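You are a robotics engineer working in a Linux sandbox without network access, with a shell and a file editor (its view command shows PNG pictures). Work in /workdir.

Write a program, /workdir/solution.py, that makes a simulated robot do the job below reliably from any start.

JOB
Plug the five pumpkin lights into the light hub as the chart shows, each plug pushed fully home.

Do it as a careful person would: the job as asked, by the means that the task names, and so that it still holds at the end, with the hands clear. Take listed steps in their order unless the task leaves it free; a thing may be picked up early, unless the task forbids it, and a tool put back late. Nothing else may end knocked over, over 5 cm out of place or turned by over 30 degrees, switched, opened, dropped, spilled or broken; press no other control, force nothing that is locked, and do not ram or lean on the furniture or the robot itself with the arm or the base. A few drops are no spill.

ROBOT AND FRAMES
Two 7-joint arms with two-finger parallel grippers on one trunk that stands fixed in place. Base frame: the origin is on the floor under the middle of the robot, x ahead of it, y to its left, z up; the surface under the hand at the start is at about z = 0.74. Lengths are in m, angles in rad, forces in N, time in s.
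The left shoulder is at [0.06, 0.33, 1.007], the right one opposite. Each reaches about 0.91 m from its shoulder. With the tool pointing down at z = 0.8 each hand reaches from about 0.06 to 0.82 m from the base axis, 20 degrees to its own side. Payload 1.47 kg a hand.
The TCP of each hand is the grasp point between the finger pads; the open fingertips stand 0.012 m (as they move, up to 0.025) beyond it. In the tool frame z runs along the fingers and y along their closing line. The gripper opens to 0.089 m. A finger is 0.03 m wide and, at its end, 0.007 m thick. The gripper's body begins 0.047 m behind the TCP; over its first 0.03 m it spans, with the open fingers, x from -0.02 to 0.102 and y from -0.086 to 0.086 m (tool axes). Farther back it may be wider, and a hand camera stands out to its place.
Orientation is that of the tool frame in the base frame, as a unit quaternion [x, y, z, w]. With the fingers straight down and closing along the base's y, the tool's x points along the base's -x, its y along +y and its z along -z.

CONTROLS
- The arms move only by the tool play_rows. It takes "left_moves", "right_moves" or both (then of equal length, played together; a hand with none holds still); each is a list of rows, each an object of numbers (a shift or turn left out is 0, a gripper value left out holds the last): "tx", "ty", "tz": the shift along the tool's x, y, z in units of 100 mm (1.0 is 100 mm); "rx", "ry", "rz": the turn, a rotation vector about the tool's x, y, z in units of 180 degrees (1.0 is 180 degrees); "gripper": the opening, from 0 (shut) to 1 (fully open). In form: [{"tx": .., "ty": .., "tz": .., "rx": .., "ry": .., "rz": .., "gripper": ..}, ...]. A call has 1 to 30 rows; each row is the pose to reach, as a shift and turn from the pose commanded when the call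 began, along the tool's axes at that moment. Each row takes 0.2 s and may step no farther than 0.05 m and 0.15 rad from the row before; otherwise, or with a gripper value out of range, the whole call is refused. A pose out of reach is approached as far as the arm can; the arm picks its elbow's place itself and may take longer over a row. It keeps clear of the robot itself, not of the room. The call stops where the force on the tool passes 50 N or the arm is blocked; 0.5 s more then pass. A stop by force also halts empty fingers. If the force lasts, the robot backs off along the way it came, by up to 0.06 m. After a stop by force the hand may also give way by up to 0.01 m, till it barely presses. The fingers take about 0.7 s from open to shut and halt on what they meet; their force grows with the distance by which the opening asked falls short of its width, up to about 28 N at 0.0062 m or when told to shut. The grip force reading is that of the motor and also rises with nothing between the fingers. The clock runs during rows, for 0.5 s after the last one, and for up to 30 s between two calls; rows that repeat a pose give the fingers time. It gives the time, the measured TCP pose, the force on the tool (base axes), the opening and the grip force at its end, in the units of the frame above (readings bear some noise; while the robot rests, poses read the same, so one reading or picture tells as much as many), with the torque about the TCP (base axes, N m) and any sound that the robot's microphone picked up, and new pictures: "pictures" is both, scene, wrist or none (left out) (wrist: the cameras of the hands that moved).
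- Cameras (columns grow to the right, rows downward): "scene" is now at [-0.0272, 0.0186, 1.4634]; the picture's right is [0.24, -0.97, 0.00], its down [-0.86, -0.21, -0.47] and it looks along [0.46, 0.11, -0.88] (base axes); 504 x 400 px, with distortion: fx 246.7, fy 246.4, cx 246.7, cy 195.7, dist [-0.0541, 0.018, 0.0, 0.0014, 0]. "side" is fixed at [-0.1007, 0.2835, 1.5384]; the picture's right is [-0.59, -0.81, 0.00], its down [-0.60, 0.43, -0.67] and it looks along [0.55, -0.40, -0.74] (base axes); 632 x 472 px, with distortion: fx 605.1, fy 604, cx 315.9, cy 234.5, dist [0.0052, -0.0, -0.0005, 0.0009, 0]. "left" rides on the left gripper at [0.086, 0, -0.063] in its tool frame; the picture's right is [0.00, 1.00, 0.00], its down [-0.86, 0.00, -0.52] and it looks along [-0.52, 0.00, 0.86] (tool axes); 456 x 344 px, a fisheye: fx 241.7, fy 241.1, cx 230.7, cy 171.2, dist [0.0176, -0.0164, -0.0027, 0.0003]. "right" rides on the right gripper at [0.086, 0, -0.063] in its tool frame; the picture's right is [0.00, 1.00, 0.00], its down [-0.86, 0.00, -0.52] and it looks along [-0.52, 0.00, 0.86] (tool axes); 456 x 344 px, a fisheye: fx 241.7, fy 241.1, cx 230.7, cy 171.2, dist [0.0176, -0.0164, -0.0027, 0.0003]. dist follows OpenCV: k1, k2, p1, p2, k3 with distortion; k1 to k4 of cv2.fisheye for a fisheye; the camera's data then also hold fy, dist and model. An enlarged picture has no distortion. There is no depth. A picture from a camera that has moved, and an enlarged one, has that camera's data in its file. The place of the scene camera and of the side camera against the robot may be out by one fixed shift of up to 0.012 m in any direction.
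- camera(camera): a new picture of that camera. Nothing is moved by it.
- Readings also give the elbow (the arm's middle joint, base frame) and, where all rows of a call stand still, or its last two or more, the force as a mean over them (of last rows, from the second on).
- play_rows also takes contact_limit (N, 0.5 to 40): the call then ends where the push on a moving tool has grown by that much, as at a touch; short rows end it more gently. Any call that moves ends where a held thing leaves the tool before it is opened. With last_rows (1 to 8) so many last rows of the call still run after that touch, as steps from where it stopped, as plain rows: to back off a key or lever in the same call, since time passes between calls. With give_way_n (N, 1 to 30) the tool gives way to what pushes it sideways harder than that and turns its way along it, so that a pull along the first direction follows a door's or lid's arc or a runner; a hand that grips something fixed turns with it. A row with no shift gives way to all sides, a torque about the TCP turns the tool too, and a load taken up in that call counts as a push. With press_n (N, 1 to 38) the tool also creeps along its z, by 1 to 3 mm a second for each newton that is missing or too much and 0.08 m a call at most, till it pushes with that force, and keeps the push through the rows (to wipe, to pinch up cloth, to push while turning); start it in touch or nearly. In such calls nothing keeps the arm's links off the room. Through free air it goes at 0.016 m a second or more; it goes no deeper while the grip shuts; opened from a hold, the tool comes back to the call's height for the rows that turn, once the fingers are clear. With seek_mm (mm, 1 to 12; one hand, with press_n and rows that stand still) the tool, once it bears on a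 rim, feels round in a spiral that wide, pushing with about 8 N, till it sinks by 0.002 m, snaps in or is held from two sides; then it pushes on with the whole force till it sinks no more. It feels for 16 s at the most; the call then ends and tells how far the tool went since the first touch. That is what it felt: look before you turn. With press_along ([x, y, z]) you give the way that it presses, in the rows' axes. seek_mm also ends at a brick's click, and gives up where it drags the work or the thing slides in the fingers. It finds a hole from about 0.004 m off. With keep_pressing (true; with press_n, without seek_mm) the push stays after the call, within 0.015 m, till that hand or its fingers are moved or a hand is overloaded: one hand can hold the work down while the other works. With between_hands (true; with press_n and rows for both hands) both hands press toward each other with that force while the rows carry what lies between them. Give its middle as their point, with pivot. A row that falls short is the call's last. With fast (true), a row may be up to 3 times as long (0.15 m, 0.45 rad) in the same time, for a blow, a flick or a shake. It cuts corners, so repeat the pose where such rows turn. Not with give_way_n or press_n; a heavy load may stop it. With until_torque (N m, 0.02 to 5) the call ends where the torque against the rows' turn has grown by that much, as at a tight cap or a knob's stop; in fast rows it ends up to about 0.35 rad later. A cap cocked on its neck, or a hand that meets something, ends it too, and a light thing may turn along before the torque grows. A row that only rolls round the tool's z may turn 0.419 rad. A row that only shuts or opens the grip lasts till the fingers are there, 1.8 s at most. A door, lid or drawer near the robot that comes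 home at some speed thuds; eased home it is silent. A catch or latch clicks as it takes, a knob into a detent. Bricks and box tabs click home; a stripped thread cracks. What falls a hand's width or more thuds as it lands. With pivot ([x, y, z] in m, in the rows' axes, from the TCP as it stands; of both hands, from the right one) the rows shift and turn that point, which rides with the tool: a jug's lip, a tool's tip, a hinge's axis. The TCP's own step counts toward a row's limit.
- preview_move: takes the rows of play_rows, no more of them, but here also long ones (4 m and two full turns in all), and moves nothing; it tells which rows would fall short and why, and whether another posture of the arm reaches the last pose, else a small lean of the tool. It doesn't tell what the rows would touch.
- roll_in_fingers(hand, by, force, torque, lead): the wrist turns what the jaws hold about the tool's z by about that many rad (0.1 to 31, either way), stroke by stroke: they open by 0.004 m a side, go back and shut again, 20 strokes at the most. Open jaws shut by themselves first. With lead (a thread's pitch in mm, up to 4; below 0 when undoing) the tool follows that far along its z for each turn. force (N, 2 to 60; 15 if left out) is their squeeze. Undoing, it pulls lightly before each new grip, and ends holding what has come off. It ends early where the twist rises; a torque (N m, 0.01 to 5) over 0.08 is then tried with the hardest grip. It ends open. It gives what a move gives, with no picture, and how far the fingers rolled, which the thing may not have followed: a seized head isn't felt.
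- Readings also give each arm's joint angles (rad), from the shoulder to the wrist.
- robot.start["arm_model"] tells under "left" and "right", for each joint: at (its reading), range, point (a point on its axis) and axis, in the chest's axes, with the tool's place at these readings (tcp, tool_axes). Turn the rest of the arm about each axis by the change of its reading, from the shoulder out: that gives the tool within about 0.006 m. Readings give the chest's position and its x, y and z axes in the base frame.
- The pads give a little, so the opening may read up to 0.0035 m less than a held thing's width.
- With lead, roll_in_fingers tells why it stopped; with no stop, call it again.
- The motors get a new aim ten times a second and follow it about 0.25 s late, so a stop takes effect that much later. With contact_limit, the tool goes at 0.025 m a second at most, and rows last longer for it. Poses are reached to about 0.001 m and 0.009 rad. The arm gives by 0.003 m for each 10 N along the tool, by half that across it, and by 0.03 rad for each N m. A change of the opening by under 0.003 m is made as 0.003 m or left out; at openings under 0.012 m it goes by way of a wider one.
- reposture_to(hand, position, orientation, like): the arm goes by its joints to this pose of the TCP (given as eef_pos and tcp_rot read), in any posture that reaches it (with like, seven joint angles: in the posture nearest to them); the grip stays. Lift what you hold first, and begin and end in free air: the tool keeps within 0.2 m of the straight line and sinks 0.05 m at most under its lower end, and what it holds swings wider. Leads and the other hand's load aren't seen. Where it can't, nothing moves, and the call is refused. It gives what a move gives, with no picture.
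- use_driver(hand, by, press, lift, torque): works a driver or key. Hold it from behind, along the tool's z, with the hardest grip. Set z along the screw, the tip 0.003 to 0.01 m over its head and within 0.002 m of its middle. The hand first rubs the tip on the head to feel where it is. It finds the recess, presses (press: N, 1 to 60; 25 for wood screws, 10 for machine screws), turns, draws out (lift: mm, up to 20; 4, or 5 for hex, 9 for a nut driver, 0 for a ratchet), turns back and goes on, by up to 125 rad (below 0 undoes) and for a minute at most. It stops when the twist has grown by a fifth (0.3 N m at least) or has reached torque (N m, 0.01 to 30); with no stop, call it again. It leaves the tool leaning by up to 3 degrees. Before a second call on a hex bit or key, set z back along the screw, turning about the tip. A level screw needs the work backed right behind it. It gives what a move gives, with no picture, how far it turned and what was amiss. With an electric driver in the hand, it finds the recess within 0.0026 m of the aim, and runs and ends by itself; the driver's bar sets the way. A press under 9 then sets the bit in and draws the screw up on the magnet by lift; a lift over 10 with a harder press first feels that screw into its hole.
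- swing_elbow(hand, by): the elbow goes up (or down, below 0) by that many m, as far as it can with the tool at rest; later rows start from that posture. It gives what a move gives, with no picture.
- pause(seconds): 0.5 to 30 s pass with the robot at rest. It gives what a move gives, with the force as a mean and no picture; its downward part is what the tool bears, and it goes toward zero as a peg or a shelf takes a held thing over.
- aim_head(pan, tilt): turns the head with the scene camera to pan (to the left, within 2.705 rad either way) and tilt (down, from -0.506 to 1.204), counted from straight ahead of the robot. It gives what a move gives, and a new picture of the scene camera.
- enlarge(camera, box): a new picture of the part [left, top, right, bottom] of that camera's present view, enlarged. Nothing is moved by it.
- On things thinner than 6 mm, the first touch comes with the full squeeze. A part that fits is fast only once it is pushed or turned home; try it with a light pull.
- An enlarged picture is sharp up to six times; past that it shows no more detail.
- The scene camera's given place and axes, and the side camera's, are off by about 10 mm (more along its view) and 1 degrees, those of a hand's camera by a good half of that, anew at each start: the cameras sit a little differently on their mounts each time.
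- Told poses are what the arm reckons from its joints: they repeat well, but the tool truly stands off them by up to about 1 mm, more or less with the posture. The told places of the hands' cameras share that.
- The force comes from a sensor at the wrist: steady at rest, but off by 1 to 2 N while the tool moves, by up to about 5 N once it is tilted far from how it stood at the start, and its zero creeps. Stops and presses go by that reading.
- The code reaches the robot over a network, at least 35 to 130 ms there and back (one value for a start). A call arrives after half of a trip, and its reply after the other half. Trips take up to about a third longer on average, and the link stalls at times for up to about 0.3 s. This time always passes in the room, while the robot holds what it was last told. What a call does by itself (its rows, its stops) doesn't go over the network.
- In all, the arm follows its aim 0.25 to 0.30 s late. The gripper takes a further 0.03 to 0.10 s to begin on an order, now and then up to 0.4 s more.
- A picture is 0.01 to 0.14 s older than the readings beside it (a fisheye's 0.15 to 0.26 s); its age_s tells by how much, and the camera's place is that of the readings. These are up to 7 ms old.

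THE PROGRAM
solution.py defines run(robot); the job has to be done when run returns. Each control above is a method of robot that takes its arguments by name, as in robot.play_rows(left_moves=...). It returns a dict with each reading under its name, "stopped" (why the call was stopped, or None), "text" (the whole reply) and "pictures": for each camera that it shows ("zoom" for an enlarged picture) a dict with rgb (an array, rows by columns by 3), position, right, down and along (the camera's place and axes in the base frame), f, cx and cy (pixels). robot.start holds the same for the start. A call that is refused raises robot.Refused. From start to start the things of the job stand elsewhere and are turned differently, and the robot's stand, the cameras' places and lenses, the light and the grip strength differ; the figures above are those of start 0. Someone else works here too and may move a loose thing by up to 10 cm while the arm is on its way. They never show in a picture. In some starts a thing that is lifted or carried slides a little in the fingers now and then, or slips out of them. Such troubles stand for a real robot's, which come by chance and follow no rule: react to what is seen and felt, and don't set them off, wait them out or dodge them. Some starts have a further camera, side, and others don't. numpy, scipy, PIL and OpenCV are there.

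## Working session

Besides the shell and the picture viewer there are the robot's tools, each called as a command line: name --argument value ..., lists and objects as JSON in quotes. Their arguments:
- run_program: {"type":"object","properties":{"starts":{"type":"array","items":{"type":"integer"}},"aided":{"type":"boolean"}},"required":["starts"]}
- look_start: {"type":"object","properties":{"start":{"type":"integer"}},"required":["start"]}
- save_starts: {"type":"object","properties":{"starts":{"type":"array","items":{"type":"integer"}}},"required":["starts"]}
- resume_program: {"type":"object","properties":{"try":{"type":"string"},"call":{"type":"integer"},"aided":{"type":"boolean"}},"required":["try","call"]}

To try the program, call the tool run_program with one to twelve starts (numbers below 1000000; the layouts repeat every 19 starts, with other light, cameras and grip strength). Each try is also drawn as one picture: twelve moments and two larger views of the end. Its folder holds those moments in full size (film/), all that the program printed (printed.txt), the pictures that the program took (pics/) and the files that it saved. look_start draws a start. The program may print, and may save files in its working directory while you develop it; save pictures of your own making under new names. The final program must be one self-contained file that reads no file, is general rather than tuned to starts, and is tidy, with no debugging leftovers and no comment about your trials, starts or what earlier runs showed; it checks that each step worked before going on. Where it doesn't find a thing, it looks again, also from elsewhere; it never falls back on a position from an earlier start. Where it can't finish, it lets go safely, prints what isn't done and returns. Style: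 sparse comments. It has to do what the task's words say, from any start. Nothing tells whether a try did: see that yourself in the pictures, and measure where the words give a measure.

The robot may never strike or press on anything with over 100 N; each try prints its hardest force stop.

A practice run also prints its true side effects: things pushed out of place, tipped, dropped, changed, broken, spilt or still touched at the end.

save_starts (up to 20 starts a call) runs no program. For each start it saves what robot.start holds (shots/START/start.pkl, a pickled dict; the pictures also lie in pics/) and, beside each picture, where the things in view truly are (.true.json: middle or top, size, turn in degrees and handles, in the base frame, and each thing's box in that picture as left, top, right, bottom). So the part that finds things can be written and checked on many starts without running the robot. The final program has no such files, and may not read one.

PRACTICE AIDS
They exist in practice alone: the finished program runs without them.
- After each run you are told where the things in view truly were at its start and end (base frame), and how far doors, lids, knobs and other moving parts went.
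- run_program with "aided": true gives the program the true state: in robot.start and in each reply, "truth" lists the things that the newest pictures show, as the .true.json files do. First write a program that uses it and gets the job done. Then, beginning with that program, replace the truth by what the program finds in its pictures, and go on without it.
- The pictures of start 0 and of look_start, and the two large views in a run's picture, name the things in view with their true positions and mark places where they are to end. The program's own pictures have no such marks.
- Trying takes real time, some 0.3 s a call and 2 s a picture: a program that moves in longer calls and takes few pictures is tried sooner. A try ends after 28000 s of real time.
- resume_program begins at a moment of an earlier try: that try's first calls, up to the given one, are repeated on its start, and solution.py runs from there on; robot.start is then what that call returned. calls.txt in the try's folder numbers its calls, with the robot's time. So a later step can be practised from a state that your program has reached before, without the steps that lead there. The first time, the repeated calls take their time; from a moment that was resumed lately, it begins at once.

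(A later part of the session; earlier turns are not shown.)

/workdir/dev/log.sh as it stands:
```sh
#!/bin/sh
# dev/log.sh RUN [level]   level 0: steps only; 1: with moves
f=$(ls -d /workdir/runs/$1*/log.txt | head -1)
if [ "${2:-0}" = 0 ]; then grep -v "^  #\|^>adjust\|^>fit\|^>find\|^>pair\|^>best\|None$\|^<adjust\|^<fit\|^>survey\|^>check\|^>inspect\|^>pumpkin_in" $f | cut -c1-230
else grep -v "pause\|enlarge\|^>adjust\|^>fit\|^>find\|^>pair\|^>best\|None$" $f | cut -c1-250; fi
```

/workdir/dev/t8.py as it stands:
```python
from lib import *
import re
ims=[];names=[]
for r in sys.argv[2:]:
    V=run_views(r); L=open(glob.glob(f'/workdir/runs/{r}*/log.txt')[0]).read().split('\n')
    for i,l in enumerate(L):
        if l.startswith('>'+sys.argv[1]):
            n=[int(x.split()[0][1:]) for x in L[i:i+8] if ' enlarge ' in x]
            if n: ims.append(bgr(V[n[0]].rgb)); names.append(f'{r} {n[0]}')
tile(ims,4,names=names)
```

run_program --starts '[6,7,10,11,12,13,14,15,16,17,18]' --aided true

```text
start 6: the program ran to its end; ended at 267 s after 185 calls; force stops 0; side effects: none; picture: runs/014_start6/film.png
truly, at the start (base frame, m): orange pumpkin lead middle [0.42, 0.146, 0.742]; orange pumpkin plug middle [0.527, -0.065, 0.747], turned -92.0 degrees; white pumpkin lead middle [0.431, 0.114, 0.742]; white pumpkin plug middle [0.52, -0.023, 0.747], turned -90.0 degrees; green pumpkin lead middle [0.476, 0.084, 0.743]; green pumpkin plug middle [0.534, 0.018, 0.747], turned -92.0 degrees; blue pumpkin lead middle [0.428, -0.266, 0.745]; blue pumpkin plug middle [0.457, -0.18, 0.748], turned -61.0 degrees; yellow pumpkin lead middle [0.464, -0.255, 0.742]; yellow pumpkin plug middle [0.553, -0.111, 0.747], turned -86.0 degrees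; white pumpkin light middle [0.596, 0.219, 0.776], turned -90.0 degrees; green pumpkin light middle [0.611, 0.123, 0.776], turned -92.0 degrees; blue pumpkin light middle [0.57, -0.238, 0.776], turned -63.0 degrees; orange pumpkin light middle [0.616, 0.311, 0.776], turned -92.0 degrees; yellow pumpkin light middle [0.645, -0.35, 0.776], turned -86.0 degrees
truly, at the end (base frame, m): orange pumpkin lead middle [0.46, 0.111, 0.746]; orange pumpkin plug middle [0.601, -0.124, 0.778], turned -90.0 degrees; white pumpkin lead middle [0.469, 0.101, 0.748]; white pumpkin plug middle [0.601, -0.016, 0.778], turned -90.0 degrees; green pumpkin lead middle [0.521, 0.013, 0.752]; green pumpkin plug middle [0.601, -0.088, 0.778], turned -90.0 degrees; blue pumpkin lead middle [0.499, -0.143, 0.753]; blue pumpkin plug middle [0.601, -0.052, 0.778], turned -90.0 degrees; yellow pumpkin lead middle [0.505, -0.178, 0.75]; yellow pumpkin plug middle [0.601, 0.02, 0.778], turned -90.0 degrees
All five plugs are home.

start 7: the program ran to its end; ended at 311 s after 220 calls; force stops 0; side effects: none; picture: runs/014_start7/film.png
truly, at the start (base frame, m): orange pumpkin lead middle [0.486, 0.098, 0.731]; orange pumpkin plug middle [0.586, -0.115, 0.747], turned -94.0 degrees; white pumpkin lead middle [0.57, 0.045, 0.742]; white pumpkin plug middle [0.672, -0.084, 0.747], turned -88.0 degrees; green pumpkin lead middle [0.586, 0.019, 0.743]; green pumpkin plug middle [0.659, -0.034, 0.747], turned -81.0 degrees; blue pumpkin lead middle [0.539, -0.305, 0.743]; blue pumpkin plug middle [0.561, -0.218, 0.747], turned -58.0 degrees; yellow pumpkin lead middle [0.589, -0.354, 0.743]; yellow pumpkin plug middle [0.664, -0.189, 0.747], turned -79.0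 degrees; blue pumpkin light middle [0.68, -0.266, 0.776], turned -58.0 degrees; green pumpkin light middle [0.71, 0.073, 0.776], turned -89.0 degrees
truly, at the end (base frame, m): orange pumpkin lead middle [0.548, 0.057, 0.746]; orange pumpkin plug middle [0.701, -0.174, 0.778], turned -90.0 degrees; white pumpkin lead middle [0.583, 0.05, 0.747]; white pumpkin plug middle [0.701, -0.066, 0.778], turned -90.0 degrees; green pumpkin lead middle [0.62, -0.038, 0.753]; green pumpkin plug middle [0.701, -0.138, 0.778], turned -90.0 degrees; blue pumpkin lead middle [0.6, -0.194, 0.753]; blue pumpkin plug middle [0.701, -0.102, 0.778], turned -90.0 degrees; yellow pumpkin lead middle [0.631, -0.237, 0.751]; yellow pumpkin plug middle [0.701, -0.03, 0.778], turned -90.0 degrees
All five plugs are home.

start 10: the program ran to its end; ended at 281 s after 190 calls; force stops 0; side effects: none; picture: runs/014_start10/film.png
truly, at the start (base frame, m): orange pumpkin lead middle [0.409, 0.084, 0.742]; orange pumpkin plug middle [0.523, -0.123, 0.747], turned -96.0 degrees; white pumpkin lead middle [0.412, 0.069, 0.743]; white pumpkin plug middle [0.499, -0.072, 0.747], turned -96.0 degrees; green pumpkin lead middle [0.449, 0.025, 0.743]; green pumpkin plug middle [0.514, -0.035, 0.747], turned -86.0 degrees; blue pumpkin lead middle [0.368, -0.287, 0.744]; blue pumpkin plug middle [0.427, -0.219, 0.747], turned -84.0 degrees; yellow pumpkin lead middle [0.372, -0.323, 0.742]; yellow pumpkin plug middle [0.457, -0.181, 0.747], turned -84.0 degrees; blue pumpkin light middle [0.511, -0.316, 0.776], turned -85.0 degrees; yellow pumpkin light middle [0.554, -0.419, 0.776], turned -85.0 degrees; green pumpkin light middle [0.58, 0.078, 0.776], turned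 -86.0 degrees; white pumpkin light middle [0.578, 0.168, 0.776], turned -92.0 degrees
truly, at the end (base frame, m): orange pumpkin lead middle [0.427, 0.062, 0.747]; orange pumpkin plug middle [0.551, -0.174, 0.778], turned -89.0 degrees; white pumpkin lead middle [0.436, 0.064, 0.746]; white pumpkin plug middle [0.551, -0.066, 0.778], turned -90.0 degrees; green pumpkin lead middle [0.481, -0.035, 0.753]; green pumpkin plug middle [0.55, -0.138, 0.777], turned -90.0 degrees; blue pumpkin lead middle [0.449, -0.16, 0.752]; blue pumpkin plug middle [0.551, -0.102, 0.778], turned -90.0 degrees; yellow pumpkin lead middle [0.44, -0.228, 0.749]; yellow pumpkin plug middle [0.551, -0.03, 0.778], turned -90.0 degrees; yellow pumpkin light middle [0.554, -0.419, 0.776], turned -85.0 degrees; blue pumpkin light middle [0.511, -0.308, 0.776], turned -131.0 degrees
All five plugs are home.

start 11: the program ran to its end; ended at 470 s after 325 calls; force stops 0; side effects: none; picture: runs/014_start11/film.png
truly, at the start (base frame, m): orange pumpkin lead middle [0.415, 0.047, 0.716]; orange pumpkin plug middle [0.531, -0.152, 0.747], turned -88.0 degrees; white pumpkin lead middle [0.518, 0.072, 0.742]; white pumpkin plug middle [0.603, -0.067, 0.747], turned -92.0 degrees; green pumpkin lead middle [0.459, -0.048, 0.744]; green pumpkin plug middle [0.524, -0.106, 0.747], turned -85.0 degrees; blue pumpkin lead middle [0.529, -0.26, 0.743]; blue pumpkin plug middle [0.598, -0.202, 0.747], turned -93.0 degrees; yellow pumpkin lead middle [0.479, -0.302, 0.742]; yellow pumpkin plug middle [0.601, -0.164, 0.747], turned -101.0 degrees; orange pumpkin light middle [0.589, 0.23, 0.776], turned -88.0 degrees; green pumpkin light middle [0.588, 0.008,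 0.776], turned -85.0 degrees; blue pumpkin light middle [0.666, -0.31, 0.776], turned -93.0 degrees; yellow pumpkin light middle [0.628, -0.418, 0.776], turned -101.0 degrees; white pumpkin light middle [0.686, 0.173, 0.776], turned -92.0 degrees
truly, at the end (base frame, m): orange pumpkin lead middle [0.478, 0.02, 0.749]; orange pumpkin plug middle [0.65, -0.174, 0.779], turned -90.0 degrees; white pumpkin lead middle [0.539, 0.061, 0.747]; white pumpkin plug middle [0.65, -0.066, 0.778], turned -90.0 degrees; green pumpkin lead middle [0.529, -0.082, 0.754]; green pumpkin plug middle [0.65, -0.138, 0.778], turned -90.0 degrees; blue pumpkin lead middle [0.566, -0.198, 0.753]; blue pumpkin plug middle [0.65, -0.102, 0.778], turned -89.0 degrees; yellow pumpkin lead middle [0.521, -0.195, 0.749]; yellow pumpkin plug middle [0.65, -0.03, 0.778], turned -89.0 degrees
the plug has slid too far in the fingers
All five plugs are home.

start 12: the program ran to its end; ended at 314 s after 217 calls; force stops 0; side effects: none; picture: runs/014_start12/film.png
truly, at the start (base frame, m): orange pumpkin lead middle [0.365, 0.051, 0.743]; orange pumpkin plug middle [0.518, -0.126, 0.747], turned -79.0 degrees; white pumpkin lead middle [0.418, 0.045, 0.743]; white pumpkin plug middle [0.518, -0.084, 0.747], turned -86.0 degrees; green pumpkin lead middle [0.375, 0.028, 0.744]; green pumpkin plug middle [0.439, -0.029, 0.748], turned -87.0 degrees; blue pumpkin lead middle [0.365, -0.27, 0.744]; blue pumpkin plug middle [0.418, -0.198, 0.748], turned -80.0 degrees; yellow pumpkin lead middle [0.421, -0.303, 0.742]; yellow pumpkin plug middle [0.515, -0.163, 0.747], turned -88.0 degrees; green pumpkin light middle [0.506, 0.064, 0.776], turned -95.0 degrees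; blue pumpkin light middle [0.51, -0.286, 0.776], turned -79.0 degrees; white pumpkin light middle [0.574, 0.164, 0.776], turned -86.0 degrees; orange pumpkin light middle [0.516, 0.26, 0.776], turned -79.0 degrees; yellow pumpkin light middle [0.598, -0.405, 0.776], turned -88.0 degrees
truly, at the end (base frame, m): orange pumpkin lead middle [0.396, 0.048, 0.746]; orange pumpkin plug middle [0.551, -0.174, 0.778], turned -90.0 degrees; white pumpkin lead middle [0.436, 0.044, 0.748]; white pumpkin plug middle [0.551, -0.066, 0.778], turned -90.0 degrees; green pumpkin lead middle [0.444, -0.044, 0.754]; green pumpkin plug middle [0.551, -0.138, 0.778], turned -90.0 degrees; blue pumpkin lead middle [0.439, -0.187, 0.756]; blue pumpkin plug middle [0.551, -0.102, 0.778], turned -90.0 degrees; yellow pumpkin lead middle [0.458, -0.229, 0.75]; yellow pumpkin plug middle [0.551, -0.03, 0.778], turned -89.0 degrees; blue pumpkin light middle [0.51, -0.286, 0.776], turned -79.0 degrees; yellow pumpkin light middle [0.598, -0.405, 0.776], turned -88.0 degrees
All five plugs are home.

start 13: the program ran to its end; ended at 398 s after 284 calls; force stops 0; side effects: none; picture: runs/014_start13/film.png
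truly, at the start (base frame, m): orange pumpkin lead middle [0.407, 0.129, 0.742]; orange pumpkin plug middle [0.527, -0.075, 0.747], turned -89.0 degrees; white pumpkin lead middle [0.465, 0.108, 0.742]; white pumpkin plug middle [0.556, -0.028, 0.747], turned -90.0 degrees; green pumpkin lead middle [0.509, 0.102, 0.743]; green pumpkin plug middle [0.558, 0.029, 0.747], turned -99.0 degrees; blue pumpkin lead middle [0.425, -0.232, 0.745]; blue pumpkin plug middle [0.465, -0.152, 0.748], turned -73.0 degrees; yellow pumpkin lead middle [0.465, -0.271, 0.742]; yellow pumpkin plug middle [0.553, -0.127, 0.747], turned -86.0 degrees; blue pumpkin light middle [0.574, -0.23, 0.776], turned -73.0 degrees; yellow pumpkin light middle [0.645, -0.367, 0.776], turned -86.0 degrees; white pumpkin light middle [0.63, 0.215, 0.776], turned -90.0 degrees; orange pumpkin light middle [0.592, 0.306, 0.776], turned -89.0 degrees; green pumpkin light middle [0.648, 0.124, 0.776], turned -99.0 degrees
truly, at the end (base frame, m): orange pumpkin lead middle [0.404, 0.126, 0.742]; orange pumpkin plug middle [0.513, -0.102, 0.747], turned -94.0 degrees; white pumpkin lead middle [0.484, 0.11, 0.748]; white pumpkin plug middle [0.601, -0.016, 0.778], turned -91.0 degrees; green pumpkin lead middle [0.509, 0.102, 0.743]; green pumpkin plug middle [0.558, 0.029, 0.747], turned -99.0 degrees; blue pumpkin lead middle [0.425, -0.232, 0.745]; blue pumpkin plug middle [0.465, -0.152, 0.748], turned -73.0 degrees; yellow pumpkin lead middle [0.465, -0.271, 0.742]; yellow pumpkin plug middle [0.553, -0.127, 0.747], turned -86.0 degrees
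the plug has slid too far in the fingers
something is in the way of the white plug
something is in the way of the white plug
something is in the way of the white plug
something is in the way of the white plug
something is in the way of the white plug
the plug has slid too far in the fingers
something is in the way of the white plug
something is in the way of the white plug
the plug has slid too far in the fingers
something is in the way of the white plug
something is in the way of the orange plug
Not plugged in: orange, green, blue, yellow

start 14: the program ran to its end; ended at 270 s after 182 calls; force stops 0; side effects: none; picture: runs/014_start14/film.png
truly, at the start (base frame, m): orange pumpkin lead middle [0.366, 0.146, 0.742]; orange pumpkin plug middle [0.463, -0.067, 0.747], turned -96.0 degrees; white pumpkin lead middle [0.365, 0.11, 0.744]; white pumpkin plug middle [0.456, -0.028, 0.747], turned -90.0 degrees; green pumpkin lead middle [0.411, 0.082, 0.743]; green pumpkin plug middle [0.47, 0.018, 0.747], turned -90.0 degrees; blue pumpkin lead middle [0.361, -0.257, 0.744]; blue pumpkin plug middle [0.413, -0.183, 0.747], turned -79.0 degrees; yellow pumpkin lead middle [0.368, -0.252, 0.742]; yellow pumpkin plug middle [0.474, -0.121, 0.747], turned -93.0 degrees; green pumpkin light middle [0.545, 0.124, 0.776], turned -90.0 degrees; white pumpkin light middle [0.53, 0.215, 0.776], turned -90.0 degrees; blue pumpkin light middle [0.505, -0.27, 0.776], turned -78.0 degrees; orange pumpkin light middle [0.573, 0.303, 0.776], turned -95.0 degrees; yellow pumpkin light middle [0.534, -0.369, 0.776], turned -93.0 degrees; plug chart middle [0.762, -0.029, 0.873], turned -71.0 degrees
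truly, at the end (base frame, m): orange pumpkin lead middle [0.388, 0.127, 0.746]; orange pumpkin plug middle [0.501, -0.124, 0.778], turned -90.0 degrees; white pumpkin lead middle [0.389, 0.102, 0.747]; white pumpkin plug middle [0.501, -0.016, 0.778], turned -90.0 degrees; green pumpkin lead middle [0.438, 0.019, 0.756]; green pumpkin plug middle [0.501, -0.088, 0.778], turned -90.0 degrees; blue pumpkin lead middle [0.416, -0.16, 0.753]; blue pumpkin plug middle [0.501, -0.052, 0.778], turned -90.0 degrees; yellow pumpkin lead middle [0.404, -0.18, 0.748]; yellow pumpkin plug middle [0.501, 0.02, 0.778], turned -90.0 degrees; yellow pumpkin light middle [0.534, -0.369, 0.776], turned -93.0 degrees; blue pumpkin light middle [0.505, -0.27, 0.776], turned -78.0 degrees
All five plugs are home.

start 15: the program ran to its end; ended at 294 s after 200 calls; force stops 0; side effects: none; picture: runs/014_start15/film.png
truly, at the start (base frame, m): orange pumpkin lead middle [0.361, 0.126, 0.742]; orange pumpkin plug middle [0.493, -0.071, 0.747], turned -85.0 degrees; white pumpkin lead middle [0.379, 0.108, 0.742]; white pumpkin plug middle [0.471, -0.028, 0.747], turned -89.0 degrees; green pumpkin lead middle [0.434, 0.062, 0.743]; green pumpkin plug middle [0.501, 0.006, 0.747], turned -82.0 degrees; blue pumpkin lead middle [0.368, -0.259, 0.743]; blue pumpkin plug middle [0.393, -0.173, 0.747], turned -60.0 degrees; yellow pumpkin lead middle [0.524, -0.251, 0.743]; yellow pumpkin plug middle [0.522, -0.123, 0.747], turned -82.0 degrees; white pumpkin light middle [0.543, 0.216, 0.776], turned -89.0 degrees; green pumpkin light middle [0.561, 0.122, 0.776], turned -82.0 degrees; orange pumpkin light middle [0.536, 0.313, 0.776], turned -85.0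 degrees; blue pumpkin light middle [0.51, -0.225, 0.776], turned -60.0 degrees; plug chart middle [0.808, 0.042, 0.873], turned -89.0 degrees
truly, at the end (base frame, m): orange pumpkin lead middle [0.395, 0.103, 0.746]; orange pumpkin plug middle [0.551, -0.124, 0.778], turned -90.0 degrees; white pumpkin lead middle [0.416, 0.103, 0.747]; white pumpkin plug middle [0.551, -0.016, 0.778], turned -90.0 degrees; green pumpkin lead middle [0.469, 0.008, 0.753]; green pumpkin plug middle [0.551, -0.088, 0.778], turned -91.0 degrees; blue pumpkin lead middle [0.442, -0.14, 0.752]; blue pumpkin plug middle [0.55, -0.052, 0.777], turned -90.0 degrees; yellow pumpkin lead middle [0.525, -0.189, 0.751]; yellow pumpkin plug middle [0.551, 0.02, 0.778], turned -90.0 degrees; orange pumpkin light middle [0.536, 0.313, 0.776], turned -85.0 degrees
All five plugs are home.

start 16: the program ran to its end; ended at 267 s after 183 calls; force stops 0; side effects: none; picture: runs/014_start16/film.png
truly, at the start (base frame, m): orange pumpkin lead middle [0.408, 0.191, 0.742]; orange pumpkin plug middle [0.521, -0.017, 0.747], turned -91.0 degrees; white pumpkin lead middle [0.453, 0.159, 0.742]; white pumpkin plug middle [0.54, 0.021, 0.747], turned -91.0 degrees; green pumpkin lead middle [0.496, 0.132, 0.743]; green pumpkin plug middle [0.556, 0.068, 0.747], turned -90.0 degrees; blue pumpkin lead middle [0.437, -0.18, 0.744]; blue pumpkin plug middle [0.502, -0.115, 0.747], turned -85.0 degrees; yellow pumpkin lead middle [0.451, -0.188, 0.743]; yellow pumpkin plug middle [0.559, -0.058, 0.747], turned -92.0 degrees; white pumpkin light middle [0.62, 0.262, 0.776], turned -91.0 degrees; orange pumpkin light middle [0.6, 0.361, 0.776], turned -91.0 degrees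; green pumpkin light middle [0.63, 0.175, 0.776], turned -90.0 degrees; blue pumpkin light middle [0.577, -0.218, 0.776], turned -89.0 degrees
truly, at the end (base frame, m): orange pumpkin lead middle [0.455, 0.163, 0.746]; orange pumpkin plug middle [0.601, -0.074, 0.778], turned -90.0 degrees; white pumpkin lead middle [0.48, 0.16, 0.747]; white pumpkin plug middle [0.601, 0.034, 0.778], turned -90.0 degrees; green pumpkin lead middle [0.53, 0.067, 0.757]; green pumpkin plug middle [0.601, -0.038, 0.778], turned -90.0 degrees; blue pumpkin lead middle [0.5, -0.1, 0.753]; blue pumpkin plug middle [0.601, -0.002, 0.778], turned -90.0 degrees; yellow pumpkin lead middle [0.494, -0.117, 0.749]; yellow pumpkin plug middle [0.601, 0.07, 0.778], turned -89.0 degrees
All five plugs are home.

start 17: the program ran to its end; ended at 305 s after 218 calls; force stops 0; side effects: none; picture: runs/014_start17/film.png
truly, at the start (base frame, m): orange pumpkin lead middle [0.36, 0.089, 0.742]; orange pumpkin plug middle [0.474, -0.117, 0.747], turned -92.0 degrees; white pumpkin lead middle [0.424, 0.08, 0.743]; white pumpkin plug middle [0.503, -0.065, 0.747], turned -95.0 degrees; green pumpkin lead middle [0.379, 0.075, 0.743]; green pumpkin plug middle [0.426, -0.002, 0.748], turned -107.0 degrees; blue pumpkin lead middle [0.387, -0.316, 0.743]; blue pumpkin plug middle [0.427, -0.236, 0.747], turned -70.0 degrees; yellow pumpkin lead middle [0.36, -0.332, 0.742]; yellow pumpkin plug middle [0.441, -0.184, 0.747], turned -83.0 degrees; green pumpkin light middle [0.512, 0.072, 0.776], turned -109.0 degrees; white pumpkin light middle [0.597, 0.171, 0.776], turned -95.0 degrees; orange pumpkin light middle [0.556, 0.26, 0.776], turned -91.0 degrees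; blue pumpkin light middle [0.532, -0.308, 0.776], turned -70.0 degrees; yellow pumpkin light middle [0.545, -0.418, 0.776], turned -83.0 degrees; plug chart middle [0.808, -0.133, 0.873], turned -106.0 degrees
truly, at the end (base frame, m): orange pumpkin lead middle [0.402, 0.051, 0.746]; orange pumpkin plug middle [0.551, -0.174, 0.778], turned -90.0 degrees; white pumpkin lead middle [0.452, 0.058, 0.748]; white pumpkin plug middle [0.551, -0.066, 0.778], turned -90.0 degrees; green pumpkin lead middle [0.454, -0.033, 0.754]; green pumpkin plug middle [0.551, -0.138, 0.778], turned -90.0 degrees; blue pumpkin lead middle [0.455, -0.206, 0.752]; blue pumpkin plug middle [0.551, -0.102, 0.778], turned -90.0 degrees; yellow pumpkin lead middle [0.439, -0.22, 0.749]; yellow pumpkin plug middle [0.55, -0.03, 0.778], turned -89.0 degrees; yellow pumpkin light middle [0.545, -0.418, 0.776], turned -83.0 degrees; blue pumpkin light middle [0.532, -0.308, 0.776], turned -70.0 degrees
All five plugs are home.

start 18: the program ran to its end; ended at 319 s after 219 calls; force stops 0; side effects: none; picture: runs/014_start18/film.png
truly, at the start (base frame, m): orange pumpkin lead middle [0.341, 0.211, 0.738]; orange pumpkin plug middle [0.434, -0.006, 0.747], turned -96.0 degrees; white pumpkin lead middle [0.416, 0.197, 0.743]; white pumpkin plug middle [0.495, 0.034, 0.747], turned -96.0 degrees; green pumpkin lead middle [0.364, 0.122, 0.743]; green pumpkin plug middle [0.412, 0.049, 0.747], turned -99.0 degrees; blue pumpkin lead middle [0.44, -0.19, 0.743]; blue pumpkin plug middle [0.501, -0.124, 0.747], turned -86.0 degrees; yellow pumpkin lead middle [0.41, -0.195, 0.742]; yellow pumpkin plug middle [0.515, -0.063, 0.747], turned -93.0 degrees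; green pumpkin light middle [0.503, 0.143, 0.776], turned -99.0 degrees; blue pumpkin light middle [0.582, -0.222, 0.776], turned -86.0 degrees; white pumpkin light middle [0.594, 0.268, 0.776], turned -96.0 degrees; orange pumpkin light middle [0.549, 0.363, 0.776], turned -96.0 degrees; yellow pumpkin light middle [0.577, -0.312, 0.776], turned -93.0 degrees; plug chart middle [0.834, -0.127, 0.873], turned -90.0 degrees
truly, at the end (base frame, m): orange pumpkin lead middle [0.404, 0.153, 0.746]; orange pumpkin plug middle [0.551, -0.074, 0.778], turned -90.0 degrees; white pumpkin lead middle [0.439, 0.178, 0.748]; white pumpkin plug middle [0.551, 0.034, 0.778], turned -90.0 degrees; green pumpkin lead middle [0.441, 0.044, 0.754]; green pumpkin plug middle [0.551, -0.038, 0.778], turned -90.0 degrees; blue pumpkin lead middle [0.478, -0.11, 0.752]; blue pumpkin plug middle [0.551, -0.002, 0.778], turned -90.0 degrees; yellow pumpkin lead middle [0.454, -0.135, 0.751]; yellow pumpkin plug middle [0.551, 0.07, 0.778], turned -90.0 degrees; orange pumpkin light middle [0.549, 0.363, 0.776], turned -96.0 degrees
All five plugs are home.
```

```bash
cd /workdir; dev/log.sh 014_start13 1 | grep -v "^    \|find_plugs\|<adjust" | sed -n '/>plug_in/,$p' | head -90 | cut -c1-210; python3 dev/t8.py check_grip 014_start13 014_start11
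```

```text
>plug_in white
>pick white
  #39 t53.6 r n3  [549.9, -28.0, 903.2] [-0.1, 0.3, 0.3] F[-0.2, -0.3, -0.4] w0.0216 g0.1 j[0.6, 0.4, -0.0, -2.6] 
  #40 t54.9 r n3  [551.5, -27.8, 845.0] [-0.1, -0.3, -0.1] F[-0.1, 0.0, -0.3] w0.0216 g0.2 j[0.6, 0.5, -0.1, -2.6] 
<fit_plug 0.0s [555.7, -25.1, 746.6] [-0.8, 0.0, 0.0] from [555.0, -27.9, 746.5] [0.0, 0.0, 0.0] share 1.00
  #43 t60.1 r n17 {'contact_limit': 5} [551.3, -25.4, 767.5] [-0.6, -0.2, -0.2] F[-0.1, 0.0, -0.4] w0.0216 g0.0 j[0.6, 0.6, -0.0, -2.6] 
  #44 t61.4 r n2  [551.3, -25.4, 767.5] [-0.6, -0.2, -0.2] F[0.1, -0.1, -0.3] w0.0148 g27.9 j[0.6, 0.6, -0.0, -2.6] 
<pick 0.1s ([-4.4, 0.0, 20.9], 0.2)
  #45 t64.1 r n10  [579.1, -12.9, 798.2] [-1.3, 0.0, 0.0] F[0.0, 0.0, -0.2] w0.0148 g27.5 j[0.6, 0.7, -0.1, -2.6] 
>insert white 0.0 0.0
>check_grip
<fit_plug 0.1s [582.9, -12.8, 777.7] [-1.3, -0.8, -0.0] from [583.5, -13.0, 777.3] [-1.3, 0.2, -0.0] share 0.43
<fit_plug 0.0s [583.1, -12.8, 776.5] [-1.3, -10.9, -0.0] from [583.5, -13.0, 777.3] [-1.3, -11.2, -0.0] share 0.33
<fit_plug 0.0s [585.0, -13.3, 777.9] [-1.3, 12.2, -0.0] from [583.5, -13.0, 777.3] [-1.3, 11.7, -0.0] share 0.59
<fit_plug 0.0s [587.0, -13.0, 774.5] [-1.3, 0.6, -0.0] from [583.5, -13.0, 773.3] [-1.3, 0.2, -0.0] share 0.39
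<fit_plug 0.0s [587.3, -9.4, 773.2] [-1.3, -9.8, -0.0] from [583.5, -13.0, 773.3] [-1.3, -11.2, -0.0] share 0.98
!check_grip Trouble('the plug has slid too far in the fingers')
!insert Trouble('the plug has slid too far in the fingers')
!plug_in Trouble('the plug has slid too far in the fingers')
>recover white
  #48 t67.0 r n4  [571.1, -12.8, 798.5] [-1.1, 0.0, 0.0] F[0.1, 0.0, -0.2] w0.0148 g28.0 j[0.6, 0.6, -0.1, -2.6] 
  #49 t69.7 r n10  [551.7, -32.5, 784.8] [0.1, 9.6, 0.4] F[0.4, -0.2, -0.1] w0.0148 g27.4 j[0.5, 0.7, 0.0, -2.7] 
  #50 t71.5 r n6 {'contact_limit': 3} [551.3, -32.2, 772.3] [0.1, 9.9, 0.2] F[0.1, -0.1, -0.2] w0.0148 g28.4 j[0.5, 0.7, 0.0, -2.7] 
  #51 t72.8 r n2  [551.4, -32.2, 772.5] [0.1, 9.6, 0.2] F[0.3, -0.1, -0.2] w0.0201 g0.1 j[0.5, 0.7, 0.0, -2.7] 
  #52 t74.5 r n5  [551.5, -31.9, 802.6] [0.1, 9.6, 0.2] F[-0.1, -0.2, -0.3] w0.0201 g0.0 j[0.5, 0.6, -0.0, -2.7] 
>survey
  #53 t75.7 r n3  [551.4, -32.0, 864.1] [0.1, 9.6, 0.2] F[0.3, 0.0, -0.3] w0.0201 g0.1 j[0.5, 0.6, -0.0, -2.7] 
  #54 t78.1 r n9  [424.6, -63.9, 1124.2] [-1.0, 0.1, -0.0] F[0.2, 0.4, -0.5] w0.0887 g0.0 j[0.6, -0.1, 0.1, -2.5] 
<survey 1.3s 
>pumpkin_in_the_way
>plug_in white
>pick white
  #61 t85.4 r n8  [546.7, -32.1, 904.3] [-0.2, -0.0, -0.1] F[0.0, 0.0, -0.5] w0.0216 g0.1 j[0.6, 0.4, -0.0, -2.6] 
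  #62 t86.6 r n3  [546.6, -30.2, 844.1] [-0.1, -0.1, -0.1] F[0.2, 0.0, -0.2] w0.0216 g0.1 j[0.6, 0.5, -0.0, -2.6] 
<fit_plug 0.0s [551.8, -28.5, 746.4] [-0.5, -0.0, 0.0] from [551.0, -30.9, 746.2] [0.0, 0.0, 0.0] share 1.00
  #65 t91.8 r n17 {'contact_limit': 5} [547.7, -27.8, 778.5] [-0.1, -0.1, -0.1] F[0.2, 0.3, 0.5] w0.0216 g0.1 j[0.6, 0.6, -0.0, -2.6] row 16 (right hand): TOUCH
!pick Trouble('something is in the way of the white plug')
!plug_in Trouble('something is in the way of the white plug')
>recover white
  #66 t92.8 r n2  [547.4, -28.1, 778.2] [-0.1, -0.1, -0.1] F[0.2, 0.0, -0.2] w0.0269 g0.0 j[0.6, 0.6, -0.0, -2.6] 
  #67 t94.5 r n5  [547.1, -28.2, 808.3] [-0.1, -0.1, -0.1] F[0.1, 0.0, -0.4] w0.0269 g0.1 j[0.6, 0.5, -0.0, -2.6] 
>survey
  #68 t95.7 r n3  [547.4, -29.1, 864.0] [-0.1, 0.1, 0.3] F[0.3, 0.1, -0.4] w0.0269 g0.0 j[0.5, 0.4, 0.0, -2.6] 
  #69 t98.2 r n9  [424.1, -64.1, 1124.0] [-1.1, -0.0, -0.1] F[-0.2, 0.0, -0.1] w0.0887 g0.1 j[0.6, -0.1, 0.1, -2.5] 
<survey 1.3s 
>pumpkin_in_the_way
>plug_in white
>pick white
  #76 t105.4 r n8  [547.8, -30.1, 904.6] [-0.1, -0.3, 0.0] F[-0.1, 0.1, -0.3] w0.0216 g0.0 j[0.6, 0.4, -0.0, -2.6] 
  #77 t106.6 r n3  [547.7, -31.8, 843.7] [0.3, 0.3, 0.0] F[0.2, 0.1, -0.2] w0.0216 g0.0 j[0.5, 0.5, 0.0, -2.6] 
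<fit_plug 0.0s [552.3, -28.6, 746.3] [-0.4, -0.0, 0.0] from [552.0, -30.9, 746.2] [0.0, 0.0, 0.0] share 1.00
  #80 t112.0 r n17 {'contact_limit': 5} [548.4, -28.3, 778.1] [-0.7, -0.2, -0.1] F[0.3, -0.1, 0.0] w0.0216 g0.1 j[0.5, 0.6, 0.0, -2.6] row 16 (right hand): TOUCH
!pick Trouble('something is in the way of the white plug')
!plug_in Trouble('something is in the way of the white plug')
>recover white
  #81 t113.2 r n2  [548.5, -28.3, 778.1] [-0.7, -0.2, 0.0] F[-0.1, 0.1, -0.3] w0.0264 g0.0 j[0.5, 0.6, 0.0, -2.6] 
  #82 t114.9 r n5  [547.8, -28.5, 808.8] [-0.7, -0.2, 0.0] F[0.4, 0.0, -0.5] w0.0264 g0.1 j[0.5, 0.5, 0.0, -2.6] 
>survey
  #83 t116.2 r n3  [547.7, -28.5, 863.4] [-0.7, -0.2, 0.0] F[0.1, 0.2, -0.5] w0.0264 g0.1 j[0.5, 0.4, 0.0, -2.6] 
  #84 t118.6 r n9  [424.2, -64.0, 1124.5] [-0.7, 0.0, 0.1] F[0.2, -0.1, -0.4] w0.0887 g0.1 j[0.5, -0.1, 0.1, -2.5] 
<survey 1.3s 
>pumpkin_in_the_way
>plug_in white
>pick white
  #91 t125.8 r n8  [548.3, -31.3, 903.6] [-0.3, -0.1, -0.2] F[0.0, 0.0, -0.7] w0.0216 g0.0 j[0.5, 0.4, 0.0, -2.6] 
  #92 t127.1 r n3  [546.8, -29.9, 844.8] [0.2, 0.2, -0.1] F[0.3, -0.1, -0.3] w0.0216 g0.1 j[0.5, 0.5, 0.0, -2.6] 
<fit_plug 0.0s [552.5, -28.4, 746.4] [-0.5, -0.0, 0.0] from [552.0, -29.9, 746.2] [0.0, 0.0, 0.0] share 1.00
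  #95 t132.2 r n17 {'contact_limit': 5} [548.5, -28.3, 777.8] [-0.3, 0.2, -0.1] F[0.3, 0.0, 0.2] w0.0216 g0.0 j[0.5, 0.6, 0.0, -2.6] row 16 (right hand): TOUCH
!pick Trouble('something is in the way of the white plug')
!plug_in Trouble('something is in the way of the white plug')
>recover white
  #96 t133.4 r n2  [548.4, -28.5, 777.7] [-0.6, 0.0, 0.1] F[-0.1, -0.1, -0.4] w0.0264 g0.2 j[0.5, 0.6, 0.0, -2.6] 
  #97 t135.1 r n5  [548.3, -28.6, 807.8] [-0.6, 0.0, 0.1] F[0.2, 0.1, -0.2] w0.0264 g0.0 j[0.5, 0.5, 0.0, -2.6] 
>survey
  #98 t136.4 r n3  [548.1, -28.4, 863.9] [-0.6, 0.0, 0.1] F[-0.3, 0.1, -0.5] w0.0264 g0.0 j[0.5, 0.4, 0.1, -2.6] 
  #99 t138.8 r n9  [423.2, -65.2, 1123.9] [-1.0, -0.1, -0.1] F[0.3, 0.3, -0.6] w0.0887 g0.0 j[0.5, -0.1, 0.1, -2.5] 
<survey 1.4s 
>pumpkin_in_the_way
>plug_in white
>pick white
  #106 t146.1 r n8  [547.8, -29.4, 904.0] [-0.1, -0.1, 0.3] F[0.0, 0.2, -0.3] w0.0219 g0.0 j[0.5, 0.4, 0.0, -2.6] 
  #107 t147.3 r n3  [548.2, -31.5, 844.5] [0.0, 0.0, -0.2] F[0.3, 0.2, -0.4] w0.0219 g0.1 j[0.5, 0.5, 0.1, -2.6] 
<fit_plug 0.0s [552.4, -29.0, 746.4] [-0.9, -0.0, 0.0] from [552.0, -30.9, 746.2] [0.0, 0.0, 0.0] share 1.00
  #110 t152.4 r n17 {'contact_limit': 5} [547.8, -28.4, 778.1] [-0.5, 0.0, 0.2] F[0.1, 0.1, 0.3] w0.0219 g0.0 j[0.5, 0.6, 0.1, -2.6] row 16 (right hand): TOUCH
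!pick Trouble('something is in the way of the white plug')
!plug_in Trouble('something is in the way of the white plug')
>recover white
  #111 t153.7 r n2  [547.8, -28.4, 778.1] [-0.5, 0.0, 0.2] F[0.3, 0.1, -0.6] w0.0269 g0.0 j[0.5, 0.6, 0.1, -2.6] 
  #112 t155.3 r n5  [547.9, -28.9, 808.0] [-0.5, 0.0, 0.2] F[0.0, 0.1, -0.4] w0.0269 g0.0 j[0.5, 0.5, 0.1, -2.6] 
>survey
```

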